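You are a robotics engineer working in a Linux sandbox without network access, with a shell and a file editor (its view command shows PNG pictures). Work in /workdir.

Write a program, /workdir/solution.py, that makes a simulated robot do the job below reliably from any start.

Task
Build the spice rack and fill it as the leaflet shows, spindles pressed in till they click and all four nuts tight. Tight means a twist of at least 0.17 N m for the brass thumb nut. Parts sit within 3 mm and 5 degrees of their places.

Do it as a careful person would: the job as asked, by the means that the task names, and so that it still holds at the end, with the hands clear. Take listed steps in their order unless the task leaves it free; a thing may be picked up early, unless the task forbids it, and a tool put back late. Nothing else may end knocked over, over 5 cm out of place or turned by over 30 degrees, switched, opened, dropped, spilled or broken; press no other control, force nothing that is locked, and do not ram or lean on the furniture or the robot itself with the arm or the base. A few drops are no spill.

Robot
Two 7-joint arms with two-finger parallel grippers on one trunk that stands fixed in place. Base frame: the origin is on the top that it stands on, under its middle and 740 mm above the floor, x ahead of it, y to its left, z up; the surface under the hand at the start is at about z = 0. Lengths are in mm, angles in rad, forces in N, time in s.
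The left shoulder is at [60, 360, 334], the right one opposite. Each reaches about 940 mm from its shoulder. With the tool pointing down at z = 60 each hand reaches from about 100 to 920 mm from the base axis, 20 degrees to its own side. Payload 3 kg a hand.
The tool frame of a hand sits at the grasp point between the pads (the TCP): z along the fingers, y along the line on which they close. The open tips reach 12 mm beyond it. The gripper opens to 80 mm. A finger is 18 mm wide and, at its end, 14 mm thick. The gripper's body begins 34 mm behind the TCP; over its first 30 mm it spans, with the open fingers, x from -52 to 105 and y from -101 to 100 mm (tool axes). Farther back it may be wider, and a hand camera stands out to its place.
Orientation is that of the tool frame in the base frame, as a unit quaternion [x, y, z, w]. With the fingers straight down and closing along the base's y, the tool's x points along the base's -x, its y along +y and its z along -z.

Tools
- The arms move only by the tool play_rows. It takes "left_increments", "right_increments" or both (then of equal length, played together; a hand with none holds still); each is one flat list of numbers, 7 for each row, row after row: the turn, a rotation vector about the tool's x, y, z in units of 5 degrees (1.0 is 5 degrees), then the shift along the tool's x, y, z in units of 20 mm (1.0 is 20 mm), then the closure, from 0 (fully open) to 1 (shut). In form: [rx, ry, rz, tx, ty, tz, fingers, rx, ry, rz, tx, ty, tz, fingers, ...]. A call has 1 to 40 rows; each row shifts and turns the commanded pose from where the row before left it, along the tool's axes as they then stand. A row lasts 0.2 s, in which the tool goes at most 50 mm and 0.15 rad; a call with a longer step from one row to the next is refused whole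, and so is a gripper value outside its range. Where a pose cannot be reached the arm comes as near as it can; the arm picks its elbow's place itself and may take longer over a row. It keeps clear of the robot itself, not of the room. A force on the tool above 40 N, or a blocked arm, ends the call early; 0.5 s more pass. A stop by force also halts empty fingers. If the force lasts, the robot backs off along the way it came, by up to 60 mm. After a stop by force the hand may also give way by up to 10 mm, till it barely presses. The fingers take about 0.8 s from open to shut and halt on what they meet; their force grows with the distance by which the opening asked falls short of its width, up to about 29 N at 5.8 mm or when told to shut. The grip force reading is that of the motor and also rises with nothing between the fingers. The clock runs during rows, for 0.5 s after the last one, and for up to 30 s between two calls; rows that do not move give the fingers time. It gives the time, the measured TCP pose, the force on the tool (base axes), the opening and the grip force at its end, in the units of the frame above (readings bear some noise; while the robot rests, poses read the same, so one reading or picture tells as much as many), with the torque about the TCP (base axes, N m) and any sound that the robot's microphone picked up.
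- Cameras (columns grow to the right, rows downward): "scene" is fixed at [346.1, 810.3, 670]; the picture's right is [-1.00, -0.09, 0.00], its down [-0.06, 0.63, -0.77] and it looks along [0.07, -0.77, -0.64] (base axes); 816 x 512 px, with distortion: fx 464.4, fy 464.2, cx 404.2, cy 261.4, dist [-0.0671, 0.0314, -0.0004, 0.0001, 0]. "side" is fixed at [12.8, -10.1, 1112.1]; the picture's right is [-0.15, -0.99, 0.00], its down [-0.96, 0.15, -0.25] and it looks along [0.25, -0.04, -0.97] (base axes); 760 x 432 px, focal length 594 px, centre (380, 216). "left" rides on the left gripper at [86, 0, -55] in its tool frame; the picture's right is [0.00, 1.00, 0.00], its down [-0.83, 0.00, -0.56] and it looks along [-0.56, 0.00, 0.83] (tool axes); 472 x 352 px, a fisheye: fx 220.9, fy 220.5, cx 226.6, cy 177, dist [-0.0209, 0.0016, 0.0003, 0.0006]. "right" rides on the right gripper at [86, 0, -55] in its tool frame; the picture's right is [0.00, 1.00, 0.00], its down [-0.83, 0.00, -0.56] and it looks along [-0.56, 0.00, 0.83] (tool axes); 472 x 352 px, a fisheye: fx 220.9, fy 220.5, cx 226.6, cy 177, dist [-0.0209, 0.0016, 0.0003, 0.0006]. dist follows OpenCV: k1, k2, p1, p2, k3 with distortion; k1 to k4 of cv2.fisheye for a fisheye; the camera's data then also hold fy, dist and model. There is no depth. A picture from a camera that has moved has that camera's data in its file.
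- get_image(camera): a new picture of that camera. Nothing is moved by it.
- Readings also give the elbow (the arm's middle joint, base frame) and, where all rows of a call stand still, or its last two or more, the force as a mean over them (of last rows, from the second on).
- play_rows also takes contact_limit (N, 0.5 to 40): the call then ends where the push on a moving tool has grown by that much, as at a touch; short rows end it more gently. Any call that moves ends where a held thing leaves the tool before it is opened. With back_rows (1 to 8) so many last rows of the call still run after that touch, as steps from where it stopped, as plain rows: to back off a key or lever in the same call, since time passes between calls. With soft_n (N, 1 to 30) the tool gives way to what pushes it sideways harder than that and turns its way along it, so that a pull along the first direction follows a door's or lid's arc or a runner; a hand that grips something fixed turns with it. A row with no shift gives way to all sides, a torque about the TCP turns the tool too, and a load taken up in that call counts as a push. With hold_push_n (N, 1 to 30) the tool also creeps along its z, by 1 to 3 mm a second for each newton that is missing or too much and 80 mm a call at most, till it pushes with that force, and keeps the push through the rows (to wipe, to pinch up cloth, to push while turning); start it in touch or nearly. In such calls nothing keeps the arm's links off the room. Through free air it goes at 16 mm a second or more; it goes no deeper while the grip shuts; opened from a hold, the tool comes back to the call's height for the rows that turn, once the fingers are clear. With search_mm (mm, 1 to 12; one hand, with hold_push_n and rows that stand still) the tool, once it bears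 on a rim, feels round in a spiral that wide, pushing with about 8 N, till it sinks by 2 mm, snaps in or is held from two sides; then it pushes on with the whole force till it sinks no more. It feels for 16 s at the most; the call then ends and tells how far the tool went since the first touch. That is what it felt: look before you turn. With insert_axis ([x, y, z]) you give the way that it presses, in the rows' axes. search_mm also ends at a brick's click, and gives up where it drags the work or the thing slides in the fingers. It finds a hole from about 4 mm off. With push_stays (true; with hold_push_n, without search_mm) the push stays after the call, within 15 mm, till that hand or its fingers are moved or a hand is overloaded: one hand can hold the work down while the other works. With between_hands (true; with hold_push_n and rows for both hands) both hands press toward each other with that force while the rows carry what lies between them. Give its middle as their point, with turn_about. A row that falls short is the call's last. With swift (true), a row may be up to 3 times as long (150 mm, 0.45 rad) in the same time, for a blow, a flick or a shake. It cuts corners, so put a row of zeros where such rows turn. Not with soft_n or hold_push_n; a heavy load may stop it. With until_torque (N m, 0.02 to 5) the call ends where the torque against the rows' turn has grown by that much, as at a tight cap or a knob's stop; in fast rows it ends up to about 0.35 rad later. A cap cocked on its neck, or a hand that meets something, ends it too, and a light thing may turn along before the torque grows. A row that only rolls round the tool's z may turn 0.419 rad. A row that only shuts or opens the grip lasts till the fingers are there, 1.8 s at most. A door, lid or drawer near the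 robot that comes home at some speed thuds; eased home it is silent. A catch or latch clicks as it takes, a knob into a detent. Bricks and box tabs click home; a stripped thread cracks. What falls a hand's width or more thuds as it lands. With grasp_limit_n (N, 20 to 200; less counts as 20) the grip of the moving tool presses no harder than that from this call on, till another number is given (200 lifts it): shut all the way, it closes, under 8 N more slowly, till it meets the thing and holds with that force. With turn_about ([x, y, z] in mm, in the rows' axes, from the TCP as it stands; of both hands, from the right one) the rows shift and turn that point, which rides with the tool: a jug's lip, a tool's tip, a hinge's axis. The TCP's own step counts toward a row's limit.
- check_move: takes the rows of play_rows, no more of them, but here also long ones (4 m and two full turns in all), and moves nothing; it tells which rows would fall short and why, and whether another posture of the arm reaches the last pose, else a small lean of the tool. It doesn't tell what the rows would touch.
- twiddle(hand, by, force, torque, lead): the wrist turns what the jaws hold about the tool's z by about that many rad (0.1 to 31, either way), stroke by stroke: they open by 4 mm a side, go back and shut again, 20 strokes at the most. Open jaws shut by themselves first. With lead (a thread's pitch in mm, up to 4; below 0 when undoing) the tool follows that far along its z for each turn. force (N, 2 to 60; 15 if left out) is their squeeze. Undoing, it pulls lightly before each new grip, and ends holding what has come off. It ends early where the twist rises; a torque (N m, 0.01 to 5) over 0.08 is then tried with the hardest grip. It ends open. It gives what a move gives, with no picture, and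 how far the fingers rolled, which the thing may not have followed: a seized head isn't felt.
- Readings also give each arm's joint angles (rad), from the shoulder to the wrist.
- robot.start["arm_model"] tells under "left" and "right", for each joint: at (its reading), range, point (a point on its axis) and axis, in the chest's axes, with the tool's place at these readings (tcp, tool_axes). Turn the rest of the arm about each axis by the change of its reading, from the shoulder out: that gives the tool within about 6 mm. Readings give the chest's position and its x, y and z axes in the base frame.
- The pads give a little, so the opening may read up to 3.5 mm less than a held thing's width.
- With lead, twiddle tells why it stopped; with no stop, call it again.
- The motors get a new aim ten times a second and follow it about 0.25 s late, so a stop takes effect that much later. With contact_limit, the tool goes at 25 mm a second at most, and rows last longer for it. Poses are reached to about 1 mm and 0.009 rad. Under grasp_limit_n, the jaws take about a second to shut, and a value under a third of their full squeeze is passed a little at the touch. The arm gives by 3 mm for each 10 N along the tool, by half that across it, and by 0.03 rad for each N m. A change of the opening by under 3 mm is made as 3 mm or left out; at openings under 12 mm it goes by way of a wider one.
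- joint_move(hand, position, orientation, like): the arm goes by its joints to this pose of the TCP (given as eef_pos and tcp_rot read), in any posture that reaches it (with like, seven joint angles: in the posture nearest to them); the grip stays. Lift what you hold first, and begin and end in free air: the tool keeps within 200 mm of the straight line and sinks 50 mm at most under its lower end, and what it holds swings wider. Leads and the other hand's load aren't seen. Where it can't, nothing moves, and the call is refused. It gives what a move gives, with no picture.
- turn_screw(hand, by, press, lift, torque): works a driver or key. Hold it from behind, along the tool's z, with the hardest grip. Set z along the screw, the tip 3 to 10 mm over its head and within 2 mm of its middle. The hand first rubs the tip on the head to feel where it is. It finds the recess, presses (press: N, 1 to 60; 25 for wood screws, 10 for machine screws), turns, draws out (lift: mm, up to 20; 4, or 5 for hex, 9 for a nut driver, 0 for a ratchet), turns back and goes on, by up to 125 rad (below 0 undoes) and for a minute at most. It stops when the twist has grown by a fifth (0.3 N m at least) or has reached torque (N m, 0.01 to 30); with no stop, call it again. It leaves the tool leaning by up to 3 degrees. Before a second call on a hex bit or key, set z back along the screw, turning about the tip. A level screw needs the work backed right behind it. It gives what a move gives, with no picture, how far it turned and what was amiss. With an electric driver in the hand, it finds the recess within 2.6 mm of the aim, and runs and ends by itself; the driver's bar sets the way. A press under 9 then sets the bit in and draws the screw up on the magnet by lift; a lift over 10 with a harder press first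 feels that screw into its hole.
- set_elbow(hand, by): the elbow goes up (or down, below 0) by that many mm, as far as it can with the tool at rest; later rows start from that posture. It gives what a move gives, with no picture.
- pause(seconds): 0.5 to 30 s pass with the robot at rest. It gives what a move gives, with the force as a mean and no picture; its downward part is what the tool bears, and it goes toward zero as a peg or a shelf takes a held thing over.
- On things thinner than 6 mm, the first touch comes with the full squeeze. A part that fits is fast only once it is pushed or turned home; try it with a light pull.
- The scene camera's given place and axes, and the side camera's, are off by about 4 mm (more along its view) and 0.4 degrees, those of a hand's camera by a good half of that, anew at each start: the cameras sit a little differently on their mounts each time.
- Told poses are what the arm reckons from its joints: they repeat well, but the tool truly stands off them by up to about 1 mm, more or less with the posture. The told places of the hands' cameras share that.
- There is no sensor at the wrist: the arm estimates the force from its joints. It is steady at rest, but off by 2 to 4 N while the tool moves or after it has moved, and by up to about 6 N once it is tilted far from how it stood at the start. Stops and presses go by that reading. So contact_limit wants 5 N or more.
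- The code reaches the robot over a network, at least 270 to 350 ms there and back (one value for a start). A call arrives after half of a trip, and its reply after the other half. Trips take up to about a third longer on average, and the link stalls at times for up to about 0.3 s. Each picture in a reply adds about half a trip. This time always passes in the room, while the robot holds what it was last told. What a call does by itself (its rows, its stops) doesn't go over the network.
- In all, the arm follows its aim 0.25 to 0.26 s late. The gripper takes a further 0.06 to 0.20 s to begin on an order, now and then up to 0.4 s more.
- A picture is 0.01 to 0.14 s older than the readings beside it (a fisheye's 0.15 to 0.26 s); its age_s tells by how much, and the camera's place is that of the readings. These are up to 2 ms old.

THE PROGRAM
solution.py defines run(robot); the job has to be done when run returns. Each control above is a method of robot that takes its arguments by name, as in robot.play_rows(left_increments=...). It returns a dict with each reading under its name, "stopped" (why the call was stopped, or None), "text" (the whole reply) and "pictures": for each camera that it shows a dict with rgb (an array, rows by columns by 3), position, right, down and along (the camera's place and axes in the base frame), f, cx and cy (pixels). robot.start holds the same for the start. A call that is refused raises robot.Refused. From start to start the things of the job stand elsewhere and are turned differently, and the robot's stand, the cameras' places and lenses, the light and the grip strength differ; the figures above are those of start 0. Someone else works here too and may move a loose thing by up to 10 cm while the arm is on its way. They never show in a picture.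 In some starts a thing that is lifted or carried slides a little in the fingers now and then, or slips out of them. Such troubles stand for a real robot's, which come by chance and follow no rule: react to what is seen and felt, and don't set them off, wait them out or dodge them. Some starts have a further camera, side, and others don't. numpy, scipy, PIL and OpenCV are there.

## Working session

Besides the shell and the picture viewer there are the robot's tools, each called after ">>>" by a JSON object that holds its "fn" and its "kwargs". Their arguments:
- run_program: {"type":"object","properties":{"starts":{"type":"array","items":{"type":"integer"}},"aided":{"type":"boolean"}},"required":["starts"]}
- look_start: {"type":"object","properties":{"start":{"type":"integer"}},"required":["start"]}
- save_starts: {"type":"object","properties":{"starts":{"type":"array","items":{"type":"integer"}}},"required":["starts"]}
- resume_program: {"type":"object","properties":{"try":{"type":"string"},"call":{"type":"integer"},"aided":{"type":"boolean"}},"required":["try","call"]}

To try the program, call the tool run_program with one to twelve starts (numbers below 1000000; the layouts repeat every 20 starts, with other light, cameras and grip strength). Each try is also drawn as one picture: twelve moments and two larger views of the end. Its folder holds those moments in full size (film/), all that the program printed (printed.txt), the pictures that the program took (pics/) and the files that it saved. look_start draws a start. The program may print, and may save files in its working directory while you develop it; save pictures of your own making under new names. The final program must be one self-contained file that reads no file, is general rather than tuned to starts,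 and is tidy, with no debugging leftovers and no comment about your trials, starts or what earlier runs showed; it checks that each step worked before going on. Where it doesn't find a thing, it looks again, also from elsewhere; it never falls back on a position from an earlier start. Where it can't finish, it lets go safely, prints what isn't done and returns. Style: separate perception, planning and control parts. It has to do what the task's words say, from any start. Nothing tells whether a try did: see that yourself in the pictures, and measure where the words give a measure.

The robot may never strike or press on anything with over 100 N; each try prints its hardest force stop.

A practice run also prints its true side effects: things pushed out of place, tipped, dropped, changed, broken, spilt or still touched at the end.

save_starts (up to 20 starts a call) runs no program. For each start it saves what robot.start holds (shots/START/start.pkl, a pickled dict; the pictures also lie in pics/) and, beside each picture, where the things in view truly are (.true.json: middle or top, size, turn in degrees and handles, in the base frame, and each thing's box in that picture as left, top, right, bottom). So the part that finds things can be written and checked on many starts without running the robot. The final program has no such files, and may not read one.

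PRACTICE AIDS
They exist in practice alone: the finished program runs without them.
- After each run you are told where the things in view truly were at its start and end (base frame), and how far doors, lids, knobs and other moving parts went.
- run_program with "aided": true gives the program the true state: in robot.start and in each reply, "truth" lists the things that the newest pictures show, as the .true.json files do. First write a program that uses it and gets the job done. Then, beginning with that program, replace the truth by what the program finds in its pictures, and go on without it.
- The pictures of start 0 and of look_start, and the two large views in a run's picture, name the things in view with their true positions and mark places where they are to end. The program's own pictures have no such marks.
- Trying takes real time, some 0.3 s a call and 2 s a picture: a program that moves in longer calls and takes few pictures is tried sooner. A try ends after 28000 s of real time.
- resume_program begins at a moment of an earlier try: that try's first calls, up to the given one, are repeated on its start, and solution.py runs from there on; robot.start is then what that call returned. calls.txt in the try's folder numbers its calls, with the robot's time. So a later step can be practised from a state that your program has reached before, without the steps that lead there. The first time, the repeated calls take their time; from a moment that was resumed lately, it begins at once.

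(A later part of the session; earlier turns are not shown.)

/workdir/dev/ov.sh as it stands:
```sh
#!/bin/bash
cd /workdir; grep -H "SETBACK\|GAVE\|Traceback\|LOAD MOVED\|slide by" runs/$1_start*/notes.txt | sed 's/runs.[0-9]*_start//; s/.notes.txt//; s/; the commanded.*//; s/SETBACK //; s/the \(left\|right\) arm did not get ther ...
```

>>> {"fn": "run_program", "kwargs": {"starts": [178,180,181,183,184,185,186,191,200,201,203,204]}}

```text
start 178: the program ran to its end; ended at 1810 s after 578 calls; force stops 0; side effects: none; picture: runs/046_start178/film.png
truly, at the start (base frame, mm): rack shelf board middle [243.0, 167.0, 45.0], turned 93.0 degrees; end board middle [353.0, 388.0, 25.0], turned 142.0 degrees; end board middle [122.0, -214.0, 25.0], turned -71.0 degrees; bored rail middle [229.0, 563.0, 5.0], turned -3.0 degrees; grooved rail middle [367.0, 494.0, 5.0], turned 0.0 degrees; back board middle [297.0, -168.0, 46.0], turned -37.0 degrees; paprika jar middle [248.0, -309.0, 46.0], turned -113.0 degrees; turmeric jar middle [359.0, 240.0, 46.0], turned 12.0 degrees; oregano jar middle [349.0, 2.0, 46.0], turned 106.0 degrees; pepper jar middle [81.0, -89.0, 46.0], turned 65.0 degrees; gallery spindle middle [286.0, -100.0, 40.0], turned -127.0 degrees; gallery spindle middle [326.0, -130.0, 40.0], turned -127.0 degrees; gallery spindle middle [366.0, -160.0, 40.0], turned -127.0 degrees; brass thumb nut middle [232.0, 629.0, 9.0], turned 95.0 degrees; brass thumb nut middle [106.0, 81.0, 9.0], turned 142.0 degrees; brass thumb nut middle [352.0, 83.0, 9.0], turned -83.0 degrees
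truly, at the end (base frame, mm): rack shelf board middle [457.0, -341.0, 45.0], turned 163.0 degrees; end board middle [336.0, -303.0, 43.0], turned 163.0 degrees; end board middle [578.0, -379.0, 43.0], turned -17.0 degrees; bored rail middle [468.0, -305.0, 73.0], turned 163.0 degrees; grooved rail middle [445.0, -377.0, 73.0], turned 163.0 degrees; back board middle [446.0, -377.0, 42.0], turned 163.0 degrees; paprika jar middle [536.0, -366.0, 56.0], turned -54.0 degrees; turmeric jar middle [483.0, -349.0, 56.0], turned -51.0 degrees; oregano jar middle [430.0, -333.0, 56.0], turned 179.0 degrees; pepper jar middle [376.0, -316.0, 56.0], turned -87.0 degrees; gallery spindle middle [468.0, -305.0, 42.0], turned -152.0 degrees; gallery spindle middle [415.0, -288.0, 42.0], turned -137.0 degrees; gallery spindle middle [522.0, -321.0, 42.0], turned -167.0 degrees; brass thumb nut middle [324.0, -339.0, 86.0], turned -27.0 degrees; brass thumb nut middle [347.0, -267.0, 86.0], turned 90.0 degrees; brass thumb nut middle [589.0, -342.0, 86.0], turned -161.0 degrees
The rack is built and filled.
calls 578 sim 1809 real 1700 cpu 125

start 180: the program ran to its end; ended at 450 s after 206 calls; force stops 0; side effects: none; picture: runs/046_start180/film.png
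truly, at the start (base frame, mm): rack shelf board middle [252.0, -32.0, 45.0], turned -9.0 degrees; end board middle [245.0, 220.0, 25.0], turned 98.0 degrees; end board middle [356.0, -181.0, 25.0], turned -16.0 degrees; bored rail middle [462.0, 411.0, 5.0], turned -168.0 degrees; grooved rail middle [365.0, 300.0, 5.0], turned 14.0 degrees; back board middle [288.0, -383.0, 46.0], turned 13.0 degrees; paprika jar middle [472.0, -439.0, 46.0], turned -28.0 degrees; turmeric jar middle [189.0, 154.0, 46.0], turned 121.0 degrees; oregano jar middle [384.0, -507.0, 46.0], turned 46.0 degrees; pepper jar middle [411.0, -283.0, 46.0], turned -167.0 degrees; gallery spindle middle [228.0, -348.0, 40.0], turned -77.0 degrees; gallery spindle middle [277.0, -336.0, 40.0], turned -77.0 degrees; gallery spindle middle [325.0, -325.0, 40.0], turned -77.0 degrees; brass thumb nut middle [365.0, 77.0, 9.0], turned 70.0 degrees; brass thumb nut middle [433.0, 57.0, 9.0], turned -80.0 degrees; brass thumb nut middle [195.0, 93.0, 9.0], turned 92.0 degrees
truly, at the end (base frame, mm): rack shelf board middle [261.0, -40.0, 45.0], turned -98.0 degrees; end board middle [245.0, 220.0, 25.0], turned 98.0 degrees; end board middle [356.0, -181.0, 25.0], turned -16.0 degrees; bored rail middle [462.0, 411.0, 5.0], turned -168.0 degrees; grooved rail middle [365.0, 300.0, 5.0], turned 14.0 degrees; back board middle [299.0, -46.0, 42.0], turned 82.0 degrees; paprika jar middle [472.0, -439.0, 46.0], turned -28.0 degrees; turmeric jar middle [189.0, 154.0, 46.0], turned 121.0 degrees; oregano jar middle [384.0, -507.0, 46.0], turned 46.0 degrees; pepper jar middle [411.0, -283.0, 46.0], turned -167.0 degrees; gallery spindle middle [221.0, -320.0, 19.0], turned 54.0 degrees; gallery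 spindle middle [224.0, -35.0, 42.0], turned -113.0 degrees; gallery spindle middle [232.0, 21.0, 42.0], turned -83.0 degrees; brass thumb nut middle [365.0, 77.0, 9.0], turned 70.0 degrees; brass thumb nut middle [433.0, 57.0, 9.0], turned -80.0 degrees; brass thumb nut middle [195.0, 93.0, 9.0], turned 92.0 degrees
Stopped early: no hand gets the spindle to its place.
Not done: spindle, end board, end board, grooved rail, bored rail, nut, nut, nut, nut, red jar, yellow jar, green jar, black jar
calls 206 sim 450 real 665 cpu 261

start 181: the program ran to its end; ended at 1946 s after 660 calls; force stops 0; side effects: none; picture: runs/046_start181/film.png
truly, at the start (base frame, mm): rack shelf board middle [236.0, -206.0, 45.0], turned -90.0 degrees; end board middle [97.0, -175.0, 25.0], turned -1.0 degrees; end board middle [365.0, -592.0, 25.0], turned -43.0 degrees; bored rail middle [179.0, 85.0, 5.0], turned 11.0 degrees; grooved rail middle [294.0, 257.0, 5.0], turned -17.0 degrees; back board middle [257.0, -465.0, 46.0], turned 18.0 degrees; paprika jar middle [257.0, -568.0, 46.0], turned 47.0 degrees; turmeric jar middle [336.0, -113.0, 46.0], turned -57.0 degrees; oregano jar middle [-21.0, -488.0, 46.0], turned -52.0 degrees; pepper jar middle [352.0, -251.0, 46.0], turned -14.0 degrees; gallery spindle middle [194.0, -436.0, 40.0], turned -72.0 degrees; gallery spindle middle [242.0, -420.0, 40.0], turned -72.0 degrees; gallery spindle middle [289.0, -404.0, 40.0], turned -72.0 degrees; brass thumb nut middle [135.0, -96.0, 9.0], turned -52.0 degrees; brass thumb nut middle [345.0, -48.0, 9.0], turned 26.0 degrees; brass thumb nut middle [134.0, -48.0, 9.0], turned -106.0 degrees
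truly, at the end (base frame, mm): rack shelf board middle [458.0, 299.0, 45.0], turned -17.0 degrees; end board middle [580.0, 262.0, 43.0], turned 163.0 degrees; end board middle [337.0, 336.0, 43.0], turned -17.0 degrees; bored rail middle [448.0, 263.0, 73.0], turned -17.0 degrees; grooved rail middle [469.0, 336.0, 73.0], turned -17.0 degrees; back board middle [469.0, 336.0, 42.0], turned 163.0 degrees; paprika jar middle [379.0, 323.0, 56.0], turned -15.0 degrees; turmeric jar middle [431.0, 307.0, 56.0], turned -14.0 degrees; oregano jar middle [485.0, 290.0, 56.0], turned 86.0 degrees; pepper jar middle [539.0, 275.0, 56.0], turned 0.0 degrees; gallery spindle middle [501.0, 247.0, 42.0], turned -161.0 degrees; gallery spindle middle [447.0, 263.0, 42.0], turned -106.0 degrees; gallery spindle middle [394.0, 279.0, 42.0], turned 163.0 degrees; brass thumb nut middle [569.0, 226.0, 86.0], turned -49.0 degrees; brass thumb nut middle [591.0, 299.0, 86.0], turned -177.0 degrees; brass thumb nut middle [326.0, 300.0, 86.0], turned -92.0 degrees
The rack is built and filled.
calls 660 sim 1946 real 1722 cpu 145

start 183: the program ran to its end; ended at 1740 s after 516 calls; force stops 0; side effects: none; picture: runs/046_start183/film.png
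truly, at the start (base frame, mm): rack shelf board middle [365.0, -299.0, 45.0], turned 172.0 degrees; end board middle [428.0, -149.0, 25.0], turned 153.0 degrees; end board middle [216.0, -172.0, 25.0], turned 70.0 degrees; bored rail middle [282.0, 204.0, 5.0], turned 1.0 degrees; grooved rail middle [335.0, 351.0, 5.0], turned 36.0 degrees; back board middle [257.0, -522.0, 46.0], turned -12.0 degrees; paprika jar middle [234.0, -676.0, 46.0], turned -51.0 degrees; turmeric jar middle [415.0, 47.0, 46.0], turned -130.0 degrees; oregano jar middle [511.0, -554.0, 46.0], turned 21.0 degrees; pepper jar middle [60.0, -222.0, 46.0], turned -139.0 degrees; gallery spindle middle [218.0, -465.0, 40.0], turned -102.0 degrees; gallery spindle middle [267.0, -475.0, 40.0], turned -102.0 degrees; gallery spindle middle [316.0, -485.0, 40.0], turned -102.0 degrees; brass thumb nut middle [445.0, -51.0, 9.0], turned 140.0 degrees; brass thumb nut middle [332.0, -39.0, 9.0], turned 120.0 degrees; brass thumb nut middle [179.0, 35.0, 9.0], turned -169.0 degrees
truly, at the end (base frame, mm): rack shelf board middle [300.0, 33.0, 45.0], turned 93.0 degrees; end board middle [292.0, 160.0, 43.0], turned -87.0 degrees; end board middle [307.0, -94.0, 43.0], turned 93.0 degrees; bored rail middle [337.0, 35.0, 73.0], turned 93.0 degrees; grooved rail middle [262.0, 31.0, 73.0], turned 93.0 degrees; back board middle [262.0, 31.0, 42.0], turned -87.0 degrees; paprika jar middle [304.0, -51.0, 56.0], turned 102.0 degrees; turmeric jar middle [301.0, 6.0, 56.0], turned -81.0 degrees; oregano jar middle [298.0, 61.0, 56.0], turned 144.0 degrees; pepper jar middle [295.0, 117.0, 56.0], turned 104.0 degrees; gallery spindle middle [334.0, 91.0, 42.0], turned 47.0 degrees; gallery spindle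 middle [338.0, 35.0, 42.0], turned -45.0 degrees; gallery spindle middle [341.0, -21.0, 42.0], turned 0.0 degrees; brass thumb nut middle [269.0, -96.0, 86.0], turned 71.0 degrees; brass thumb nut middle [330.0, 162.0, 86.0], turned 115.0 degrees; brass thumb nut middle [254.0, 157.0, 86.0], turned -76.0 degrees
The rack is built and filled.
calls 516 sim 1740 real 1655 cpu 141

start 184: the program ran to its end; ended at 2149 s after 786 calls; force stops 0; side effects: none; picture: runs/046_start184/film.png
truly, at the start (base frame, mm): rack shelf board middle [304.0, -96.0, 45.0], turned -97.0 degrees; end board middle [509.0, 218.0, 25.0], turned 92.0 degrees; end board middle [485.0, 57.0, 25.0], turned 1.0 degrees; bored rail middle [385.0, 352.0, 5.0], turned 86.0 degrees; grooved rail middle [190.0, 126.0, 5.0], turned -83.0 degrees; back board middle [338.0, -347.0, 46.0], turned -14.0 degrees; paprika jar middle [404.0, -457.0, 46.0], turned 158.0 degrees; turmeric jar middle [474.0, 335.0, 46.0], turned 47.0 degrees; oregano jar middle [120.0, -505.0, 46.0], turned -172.0 degrees; pepper jar middle [143.0, -231.0, 46.0], turned -143.0 degrees; gallery spindle middle [300.0, -289.0, 40.0], turned -104.0 degrees; gallery spindle middle [349.0, -300.0, 40.0], turned -104.0 degrees; gallery spindle middle [397.0, -312.0, 40.0], turned -104.0 degrees; brass thumb nut middle [435.0, 139.0, 9.0], turned 143.0 degrees; brass thumb nut middle [329.0, 133.0, 9.0], turned 73.0 degrees; brass thumb nut middle [110.0, 164.0, 9.0], turned -152.0 degrees
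truly, at the end (base frame, mm): rack shelf board middle [305.0, -89.0, 45.0], turned -100.0 degrees; end board middle [283.0, -214.0, 43.0], turned 80.0 degrees; end board middle [327.0, 36.0, 43.0], turned 80.0 degrees; bored rail middle [268.0, -82.0, 73.0], turned -100.0 degrees; grooved rail middle [343.0, -95.0, 73.0], turned 80.0 degrees; back board middle [343.0, -96.0, 42.0], turned -100.0 degrees; paprika jar middle [320.0, -5.0, 56.0], turned 163.0 degrees; turmeric jar middle [310.0, -62.0, 56.0], turned -9.0 degrees; oregano jar middle [300.0, -117.0, 56.0], turned -152.0 degrees; pepper jar middle [291.0, -171.0, 56.0], turned -108.0 degrees; gallery spindle middle [278.0, -27.0, 42.0], turned -100.0 degrees; gallery spindle middle [258.0, -137.0, 42.0], turned 160.0 degrees; gallery spindle middle [268.0, -82.0, 42.0], turned -147.0 degrees; brass thumb nut middle [321.0, -220.0, 86.0], turned 43.0 degrees; brass thumb nut middle [365.0, 30.0, 86.0], turned 25.0 degrees; brass thumb nut middle [290.0, 43.0, 86.0], turned 162.0 degrees
The rack is built and filled.
calls 786 sim 2149 real 1798 cpu 134

start 185: the program ran to its end; ended at 2233 s after 761 calls; force stops 0; side effects: none; picture: runs/046_start185/film.png
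truly, at the start (base frame, mm): rack shelf board middle [304.0, -175.0, 45.0], turned 91.0 degrees; end board middle [219.0, 65.0, 25.0], turned -4.0 degrees; end board middle [211.0, -658.0, 25.0], turned 65.0 degrees; bored rail middle [169.0, 200.0, 5.0], turned 2.0 degrees; grooved rail middle [463.0, 222.0, 5.0], turned -10.0 degrees; back board middle [365.0, -500.0, 46.0], turned 16.0 degrees; paprika jar middle [435.0, -293.0, 46.0], turned 48.0 degrees; turmeric jar middle [454.0, 82.0, 46.0], turned -27.0 degrees; oregano jar middle [196.0, -395.0, 46.0], turned -108.0 degrees; pepper jar middle [483.0, -92.0, 46.0], turned 116.0 degrees; gallery spindle middle [304.0, -467.0, 40.0], turned -74.0 degrees; gallery spindle middle [352.0, -454.0, 40.0], turned -74.0 degrees; gallery spindle middle [400.0, -440.0, 40.0], turned -74.0 degrees; brass thumb nut middle [326.0, 96.0, 9.0], turned 74.0 degrees; brass thumb nut middle [368.0, 42.0, 9.0], turned 121.0 degrees; brass thumb nut middle [64.0, 112.0, 9.0], turned 78.0 degrees
truly, at the end (base frame, mm): rack shelf board middle [340.0, -130.0, 45.0], turned 90.0 degrees; end board middle [339.0, -3.0, 43.0], turned 90.0 degrees; end board middle [340.0, -257.0, 43.0], turned 90.0 degrees; bored rail middle [377.0, -130.0, 73.0], turned 90.0 degrees; grooved rail middle [302.0, -130.0, 73.0], turned -90.0 degrees; back board middle [302.0, -130.0, 42.0], turned 90.0 degrees; paprika jar middle [340.0, -215.0, 56.0], turned 48.0 degrees; turmeric jar middle [340.0, -159.0, 56.0], turned -12.0 degrees; oregano jar middle [339.0, -102.0, 56.0], turned 177.0 degrees; pepper jar middle [340.0, -46.0, 56.0], turned -151.0 degrees; gallery spindle middle [377.0, -74.0, 42.0], turned 135.0 degrees; gallery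 spindle middle [378.0, -130.0, 42.0], turned -44.0 degrees; gallery spindle middle [378.0, -186.0, 42.0], turned -60.0 degrees; brass thumb nut middle [302.0, -257.0, 86.0], turned -66.0 degrees; brass thumb nut middle [301.0, -3.0, 86.0], turned 95.0 degrees; brass thumb nut middle [378.0, -257.0, 86.0], turned -127.0 degrees
The rack is built and filled.
calls 761 sim 2232 real 1900 cpu 169

start 186: the program ran to its end; ended at 1772 s after 545 calls; force stops 0; side effects: none; picture: runs/046_start186/film.png
truly, at the start (base frame, mm): rack shelf board middle [351.0, 148.0, 45.0], turned 98.0 degrees; end board middle [202.0, 270.0, 25.0], turned 106.0 degrees; end board middle [112.0, 62.0, 25.0], turned -44.0 degrees; bored rail middle [305.0, 568.0, 5.0], turned 4.0 degrees; grooved rail middle [95.0, 490.0, 5.0], turned 178.0 degrees; back board middle [406.0, -135.0, 46.0], turned 22.0 degrees; paprika jar middle [156.0, -236.0, 46.0], turned -146.0 degrees; turmeric jar middle [440.0, 426.0, 46.0], turned 176.0 degrees; oregano jar middle [479.0, -257.0, 46.0], turned -76.0 degrees; pepper jar middle [70.0, -135.0, 46.0], turned -69.0 degrees; gallery spindle middle [342.0, -109.0, 40.0], turned -68.0 degrees; gallery spindle middle [389.0, -91.0, 40.0], turned -68.0 degrees; gallery spindle middle [435.0, -72.0, 40.0], turned -68.0 degrees; brass thumb nut middle [160.0, 416.0, 9.0], turned 154.0 degrees; brass thumb nut middle [136.0, 546.0, 9.0], turned -29.0 degrees; brass thumb nut middle [452.0, 236.0, 9.0], turned -140.0 degrees
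truly, at the end (base frame, mm): rack shelf board middle [348.0, 145.0, 45.0], turned 95.0 degrees; end board middle [336.0, 272.0, 43.0], turned 95.0 degrees; end board middle [360.0, 19.0, 43.0], turned -85.0 degrees; bored rail middle [386.0, 149.0, 73.0], turned -85.0 degrees; grooved rail middle [310.0, 142.0, 73.0], turned 95.0 degrees; back board middle [310.0, 142.0, 42.0], turned -85.0 degrees; paprika jar middle [356.0, 62.0, 56.0], turned 159.0 degrees; turmeric jar middle [351.0, 118.0, 56.0], turned 91.0 degrees; oregano jar middle [346.0, 174.0, 56.0], turned -40.0 degrees; pepper jar middle [340.0, 230.0, 56.0], turned -48.0 degrees; gallery spindle middle [381.0, 205.0, 42.0], turned -54.0 degrees; gallery spindle middle [386.0, 149.0, 42.0], turned -55.0 degrees; gallery spindle middle [391.0, 93.0, 42.0], turned -70.0 degrees; brass thumb nut middle [374.0, 275.0, 86.0], turned 85.0 degrees; brass thumb nut middle [398.0, 22.0, 86.0], turned 161.0 degrees; brass thumb nut middle [298.0, 268.0, 86.0], turned 179.0 degrees
The rack is built and filled.
calls 545 sim 1772 real 1777 cpu 129

start 191: the program ran to its end; ended at 1894 s after 577 calls; force stops 0; side effects: none; picture: runs/046_start191/film.png
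truly, at the start (base frame, mm): rack shelf board middle [187.0, 107.0, 45.0], turned -6.0 degrees; end board middle [226.0, 303.0, 25.0], turned 103.0 degrees; end board middle [374.0, -78.0, 25.0], turned 112.0 degrees; bored rail middle [475.0, 397.0, 5.0], turned 3.0 degrees; grooved rail middle [345.0, 503.0, 5.0], turned -23.0 degrees; back board middle [358.0, -224.0, 46.0], turned -12.0 degrees; paprika jar middle [221.0, -19.0, 46.0], turned 47.0 degrees; turmeric jar middle [327.0, 298.0, 46.0], turned -154.0 degrees; oregano jar middle [193.0, -337.0, 46.0], turned -147.0 degrees; pepper jar middle [197.0, -218.0, 46.0], turned -155.0 degrees; gallery spindle middle [319.0, -167.0, 40.0], turned -102.0 degrees; gallery spindle middle [368.0, -177.0, 40.0], turned -102.0 degrees; gallery spindle middle [417.0, -187.0, 40.0], turned -102.0 degrees; brass thumb nut middle [194.0, 364.0, 9.0], turned -47.0 degrees; brass thumb nut middle [522.0, 456.0, 9.0], turned -61.0 degrees; brass thumb nut middle [281.0, 377.0, 9.0], turned 173.0 degrees
truly, at the end (base frame, mm): rack shelf board middle [347.0, 59.0, 45.0], turned -70.0 degrees; end board middle [304.0, 179.0, 43.0], turned 110.0 degrees; end board middle [389.0, -60.0, 43.0], turned 110.0 degrees; bored rail middle [311.0, 47.0, 73.0], turned -71.0 degrees; grooved rail middle [383.0, 72.0, 73.0], turned -70.0 degrees; back board middle [383.0, 72.0, 42.0], turned -70.0 degrees; paprika jar middle [319.0, 139.0, 56.0], turned 21.0 degrees; turmeric jar middle [337.0, 86.0, 56.0], turned -150.0 degrees; oregano jar middle [356.0, 33.0, 56.0], turned -158.0 degrees; pepper jar middle [375.0, -20.0, 56.0], turned -91.0 degrees; gallery spindle middle [330.0, -6.0, 42.0], turned -85.0 degrees; gallery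 spindle middle [311.0, 47.0, 42.0], turned -85.0 degrees; gallery spindle middle [292.0, 100.0, 42.0], turned -56.0 degrees; brass thumb nut middle [425.0, -47.0, 86.0], turned -50.0 degrees; brass thumb nut middle [340.0, 192.0, 86.0], turned -121.0 degrees; brass thumb nut middle [268.0, 166.0, 86.0], turned 179.0 degrees
The rack is built and filled.
calls 577 sim 1893 real 1768 cpu 142

start 200: the program ran to its end; ended at 1701 s after 555 calls; force stops 0; side effects: none; picture: runs/046_start200/film.png
truly, at the start (base frame, mm): rack shelf board middle [252.0, -32.0, 45.0], turned -9.0 degrees; end board middle [244.0, 220.0, 25.0], turned 98.0 degrees; end board middle [356.0, -181.0, 25.0], turned -16.0 degrees; bored rail middle [462.0, 412.0, 5.0], turned -168.0 degrees; grooved rail middle [365.0, 300.0, 5.0], turned 14.0 degrees; back board middle [288.0, -383.0, 46.0], turned 14.0 degrees; paprika jar middle [472.0, -438.0, 46.0], turned -28.0 degrees; turmeric jar middle [189.0, 154.0, 46.0], turned 121.0 degrees; oregano jar middle [385.0, -507.0, 46.0], turned 46.0 degrees; pepper jar middle [412.0, -283.0, 46.0], turned -167.0 degrees; gallery spindle middle [228.0, -348.0, 40.0], turned -76.0 degrees; gallery spindle middle [277.0, -336.0, 40.0], turned -76.0 degrees; gallery spindle middle [326.0, -325.0, 40.0], turned -76.0 degrees; brass thumb nut middle [365.0, 78.0, 9.0], turned 70.0 degrees; brass thumb nut middle [433.0, 57.0, 9.0], turned -80.0 degrees; brass thumb nut middle [195.0, 93.0, 9.0], turned 92.0 degrees
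truly, at the end (base frame, mm): rack shelf board middle [263.0, -38.0, 45.0], turned -103.0 degrees; end board middle [292.0, 85.0, 43.0], turned 77.0 degrees; end board middle [233.0, -162.0, 43.0], turned -103.0 degrees; bored rail middle [226.0, -29.0, 73.0], turned -103.0 degrees; grooved rail middle [300.0, -47.0, 73.0], turned 77.0 degrees; back board middle [300.0, -47.0, 42.0], turned 77.0 degrees; paprika jar middle [283.0, 44.0, 56.0], turned 139.0 degrees; turmeric jar middle [270.0, -10.0, 56.0], turned 62.0 degrees; oregano jar middle [257.0, -65.0, 56.0], turned -148.0 degrees; pepper jar middle [243.0, -120.0, 56.0], turned 150.0 degrees; gallery spindle middle [213.0, -84.0, 42.0], turned -133.0 degrees; gallery spindle middle [239.0, 25.0, 42.0], turned -103.0 degrees; gallery spindle middle [226.0, -29.0, 42.0], turned -178.0 degrees; brass thumb nut middle [256.0, 94.0, 86.0], turned 59.0 degrees; brass thumb nut middle [197.0, -153.0, 86.0], turned 118.0 degrees; brass thumb nut middle [329.0, 77.0, 86.0], turned 39.0 degrees
The rack is built and filled.
calls 555 sim 1700 real 1560 cpu 104

start 201: the program ran to its end; ended at 1815 s after 536 calls; force stops 0; side effects: none; picture: runs/046_start201/film.png
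truly, at the start (base frame, mm): rack shelf board middle [236.0, -206.0, 45.0], turned -90.0 degrees; end board middle [97.0, -175.0, 25.0], turned -1.0 degrees; end board middle [365.0, -592.0, 25.0], turned -43.0 degrees; bored rail middle [179.0, 85.0, 5.0], turned 11.0 degrees; grooved rail middle [294.0, 257.0, 5.0], turned -17.0 degrees; back board middle [257.0, -465.0, 46.0], turned 18.0 degrees; paprika jar middle [257.0, -568.0, 46.0], turned 47.0 degrees; turmeric jar middle [336.0, -113.0, 46.0], turned -57.0 degrees; oregano jar middle [-21.0, -488.0, 46.0], turned -52.0 degrees; pepper jar middle [352.0, -251.0, 46.0], turned -14.0 degrees; gallery spindle middle [194.0, -436.0, 40.0], turned -72.0 degrees; gallery spindle middle [242.0, -420.0, 40.0], turned -72.0 degrees; gallery spindle middle [289.0, -404.0, 40.0], turned -72.0 degrees; brass thumb nut middle [135.0, -96.0, 9.0], turned -52.0 degrees; brass thumb nut middle [345.0, -48.0, 9.0], turned 26.0 degrees; brass thumb nut middle [134.0, -48.0, 9.0], turned -106.0 degrees
truly, at the end (base frame, mm): rack shelf board middle [461.0, 298.0, 45.0], turned -17.0 degrees; end board middle [583.0, 261.0, 43.0], turned -17.0 degrees; end board middle [340.0, 336.0, 43.0], turned -17.0 degrees; bored rail middle [450.0, 262.0, 73.0], turned -17.0 degrees; grooved rail middle [473.0, 335.0, 73.0], turned -17.0 degrees; back board middle [472.0, 335.0, 42.0], turned 163.0 degrees; paprika jar middle [382.0, 323.0, 56.0], turned -15.0 degrees; turmeric jar middle [435.0, 307.0, 56.0], turned -14.0 degrees; oregano jar middle [488.0, 290.0, 56.0], turned -9.0 degrees; pepper jar middle [542.0, 273.0, 56.0], turned 14.0 degrees; gallery spindle middle [504.0, 245.0, 42.0], turned -167.0 degrees;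 gallery spindle middle [450.0, 262.0, 42.0], turned -108.0 degrees; gallery spindle middle [397.0, 279.0, 42.0], turned 148.0 degrees; brass thumb nut middle [594.0, 296.0, 86.0], turned -9.0 degrees; brass thumb nut middle [571.0, 224.0, 86.0], turned 4.0 degrees; brass thumb nut middle [329.0, 300.0, 86.0], turned -94.0 degrees
The rack is built and filled.
calls 536 sim 1815 real 1800 cpu 156

start 203: the program ran to its end; ended at 1434 s after 450 calls; force stops 0; side effects: none; picture: runs/046_start203/film.png
truly, at the start (base frame, mm): rack shelf board middle [365.0, -299.0, 45.0], turned 172.0 degrees; end board middle [428.0, -149.0, 25.0], turned 153.0 degrees; end board middle [216.0, -172.0, 25.0], turned 70.0 degrees; bored rail middle [282.0, 204.0, 5.0], turned 1.0 degrees; grooved rail middle [335.0, 351.0, 5.0], turned 36.0 degrees; back board middle [257.0, -522.0, 46.0], turned -12.0 degrees; paprika jar middle [234.0, -676.0, 46.0], turned -51.0 degrees; turmeric jar middle [415.0, 47.0, 46.0], turned -130.0 degrees; oregano jar middle [511.0, -554.0, 46.0], turned 21.0 degrees; pepper jar middle [60.0, -222.0, 46.0], turned -139.0 degrees; gallery spindle middle [218.0, -465.0, 40.0], turned -102.0 degrees; gallery spindle middle [267.0, -475.0, 40.0], turned -102.0 degrees; gallery spindle middle [316.0, -485.0, 40.0], turned -102.0 degrees; brass thumb nut middle [445.0, -51.0, 9.0], turned 140.0 degrees; brass thumb nut middle [332.0, -39.0, 9.0], turned 120.0 degrees; brass thumb nut middle [179.0, 35.0, 9.0], turned -169.0 degrees
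truly, at the end (base frame, mm): rack shelf board middle [300.0, 25.0, 45.0], turned 95.0 degrees; end board middle [311.0, -102.0, 43.0], turned 95.0 degrees; end board middle [289.0, 151.0, 43.0], turned -85.0 degrees; bored rail middle [338.0, 28.0, 73.0], turned 95.0 degrees; grooved rail middle [262.0, 21.0, 73.0], turned -85.0 degrees; back board middle [262.0, 22.0, 42.0], turned -85.0 degrees; paprika jar middle [234.0, -676.0, 46.0], turned -51.0 degrees; turmeric jar middle [415.0, 47.0, 46.0], turned -130.0 degrees; oregano jar middle [511.0, -554.0, 46.0], turned 21.0 degrees; pepper jar middle [60.0, -222.0, 46.0], turned -139.0 degrees; gallery spindle middle [333.0, 84.0, 42.0], turned 50.0 degrees; gallery spindle middle [338.0, 28.0, 42.0], turned 48.0 degrees; gallery spindle middle [343.0, -28.0, 42.0], turned -41.0 degrees; brass thumb nut middle [349.0, -98.0, 86.0], turned 45.0 degrees; brass thumb nut middle [250.0, -66.0, 10.0], turned 99.0 degrees; brass thumb nut middle [327.0, 155.0, 86.0], turned -92.0 degrees
Stopped early: no hand gets the nut to its place.
Not done: nut, red jar, yellow jar, green jar, black jar
calls 450 sim 1434 real 1718 cpu 344

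start 204: the program ran to its end; ended at 1596 s after 463 calls; force stops 0; side effects: none; picture: runs/046_start204/film.png
truly, at the start (base frame, mm): rack shelf board middle [304.0, -96.0, 45.0], turned -97.0 degrees; end board middle [509.0, 218.0, 25.0], turned 92.0 degrees; end board middle [485.0, 57.0, 25.0], turned 1.0 degrees; bored rail middle [385.0, 352.0, 5.0], turned 86.0 degrees; grooved rail middle [190.0, 126.0, 5.0], turned -83.0 degrees; back board middle [338.0, -347.0, 46.0], turned -14.0 degrees; paprika jar middle [404.0, -457.0, 46.0], turned 158.0 degrees; turmeric jar middle [474.0, 335.0, 46.0], turned 47.0 degrees; oregano jar middle [120.0, -505.0, 46.0], turned -172.0 degrees; pepper jar middle [143.0, -231.0, 46.0], turned -143.0 degrees; gallery spindle middle [300.0, -289.0, 40.0], turned -104.0 degrees; gallery spindle middle [349.0, -300.0, 40.0], turned -104.0 degrees; gallery spindle middle [397.0, -312.0, 40.0], turned -104.0 degrees; brass thumb nut middle [435.0, 139.0, 9.0], turned 143.0 degrees; brass thumb nut middle [329.0, 133.0, 9.0], turned 73.0 degrees; brass thumb nut middle [110.0, 164.0, 9.0], turned -152.0 degrees
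truly, at the end (base frame, mm): rack shelf board middle [304.0, -95.0, 45.0], turned -99.0 degrees; end board middle [323.0, 30.0, 43.0], turned 81.0 degrees; end board middle [284.0, -221.0, 43.0], turned -99.0 degrees; bored rail middle [266.0, -90.0, 73.0], turned -99.0 degrees; grooved rail middle [341.0, -101.0, 73.0], turned -99.0 degrees; back board middle [341.0, -101.0, 42.0], turned 81.0 degrees; paprika jar middle [316.0, -12.0, 56.0], turned -135.0 degrees; turmeric jar middle [308.0, -68.0, 56.0], turned -97.0 degrees; oregano jar middle [299.0, -124.0, 56.0], turned -151.0 degrees; pepper jar middle [291.0, -178.0, 56.0], turned -107.0 degrees; gallery spindle middle [258.0, -145.0, 42.0], turned -84.0 degrees; gallery spindle middle [266.0, -90.0, 42.0], turned -84.0 degrees; gallery spindle middle [275.0, -34.0, 42.0], turned -68.0 degrees; brass thumb nut middle [285.0, 36.0, 86.0], turned 131.0 degrees; brass thumb nut middle [360.0, 24.0, 86.0], turned -96.0 degrees; brass thumb nut middle [322.0, -227.0, 86.0], turned -31.0 degrees
The rack is built and filled.
calls 463 sim 1596 real 1712 cpu 99
```

```bash
cd /workdir; ls; dev/ov.sh 046
```

```text
__pycache__
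bak
dev
pics
runs
shots
solution.py
src
start0
178  [547] replan;
180  [157] left SLIP; [165] a pose was out of reach of the left arm; [173] the jaws did not close on the spindle; [199] no hand gets the spindle to its place; [199] no hand gets the spindle to its place; [199] no hand gets the spindle to its place; [199] no hand gets the spindle to its place; [199] Traceback (most recent call last) ;
181  [366] left in row 5 SLIP; [543] the right arm finds no way; [549] right SLIP;
183  [483] left in row 9 the arm was blocked (arm near the robot's body);
184  [80] left in row 5 SLIP; [139] left SLIP; [266]   LOAD MOVED; [285] left SLIP; [356] right SLIP; [425] right in row 1 SLIP; [578] right in row 4 SLIP;
185  [180] right SLIP; [297] the fingers met something above the bored rail; [304] replan; [322]   LOAD MOVED; [421] right SLIP; [565] the nut did not go in; [677] right SLIP;
191  [290] slide by right [ 42. -42.];
201  [491] the right arm finds no way;
203  [59] left SLIP; [258] the right arm finds no way; [418] left in row 5 SLIP; [443] no hand gets the nut to its place; [443] no hand gets the nut to its place; [443] no hand gets the nut to its place; [443] no hand gets the nut to its place; [443] no hand gets the nut to its place; [443] no hand gets the nut to its place; [443] Traceback (most recent call last) ;
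```

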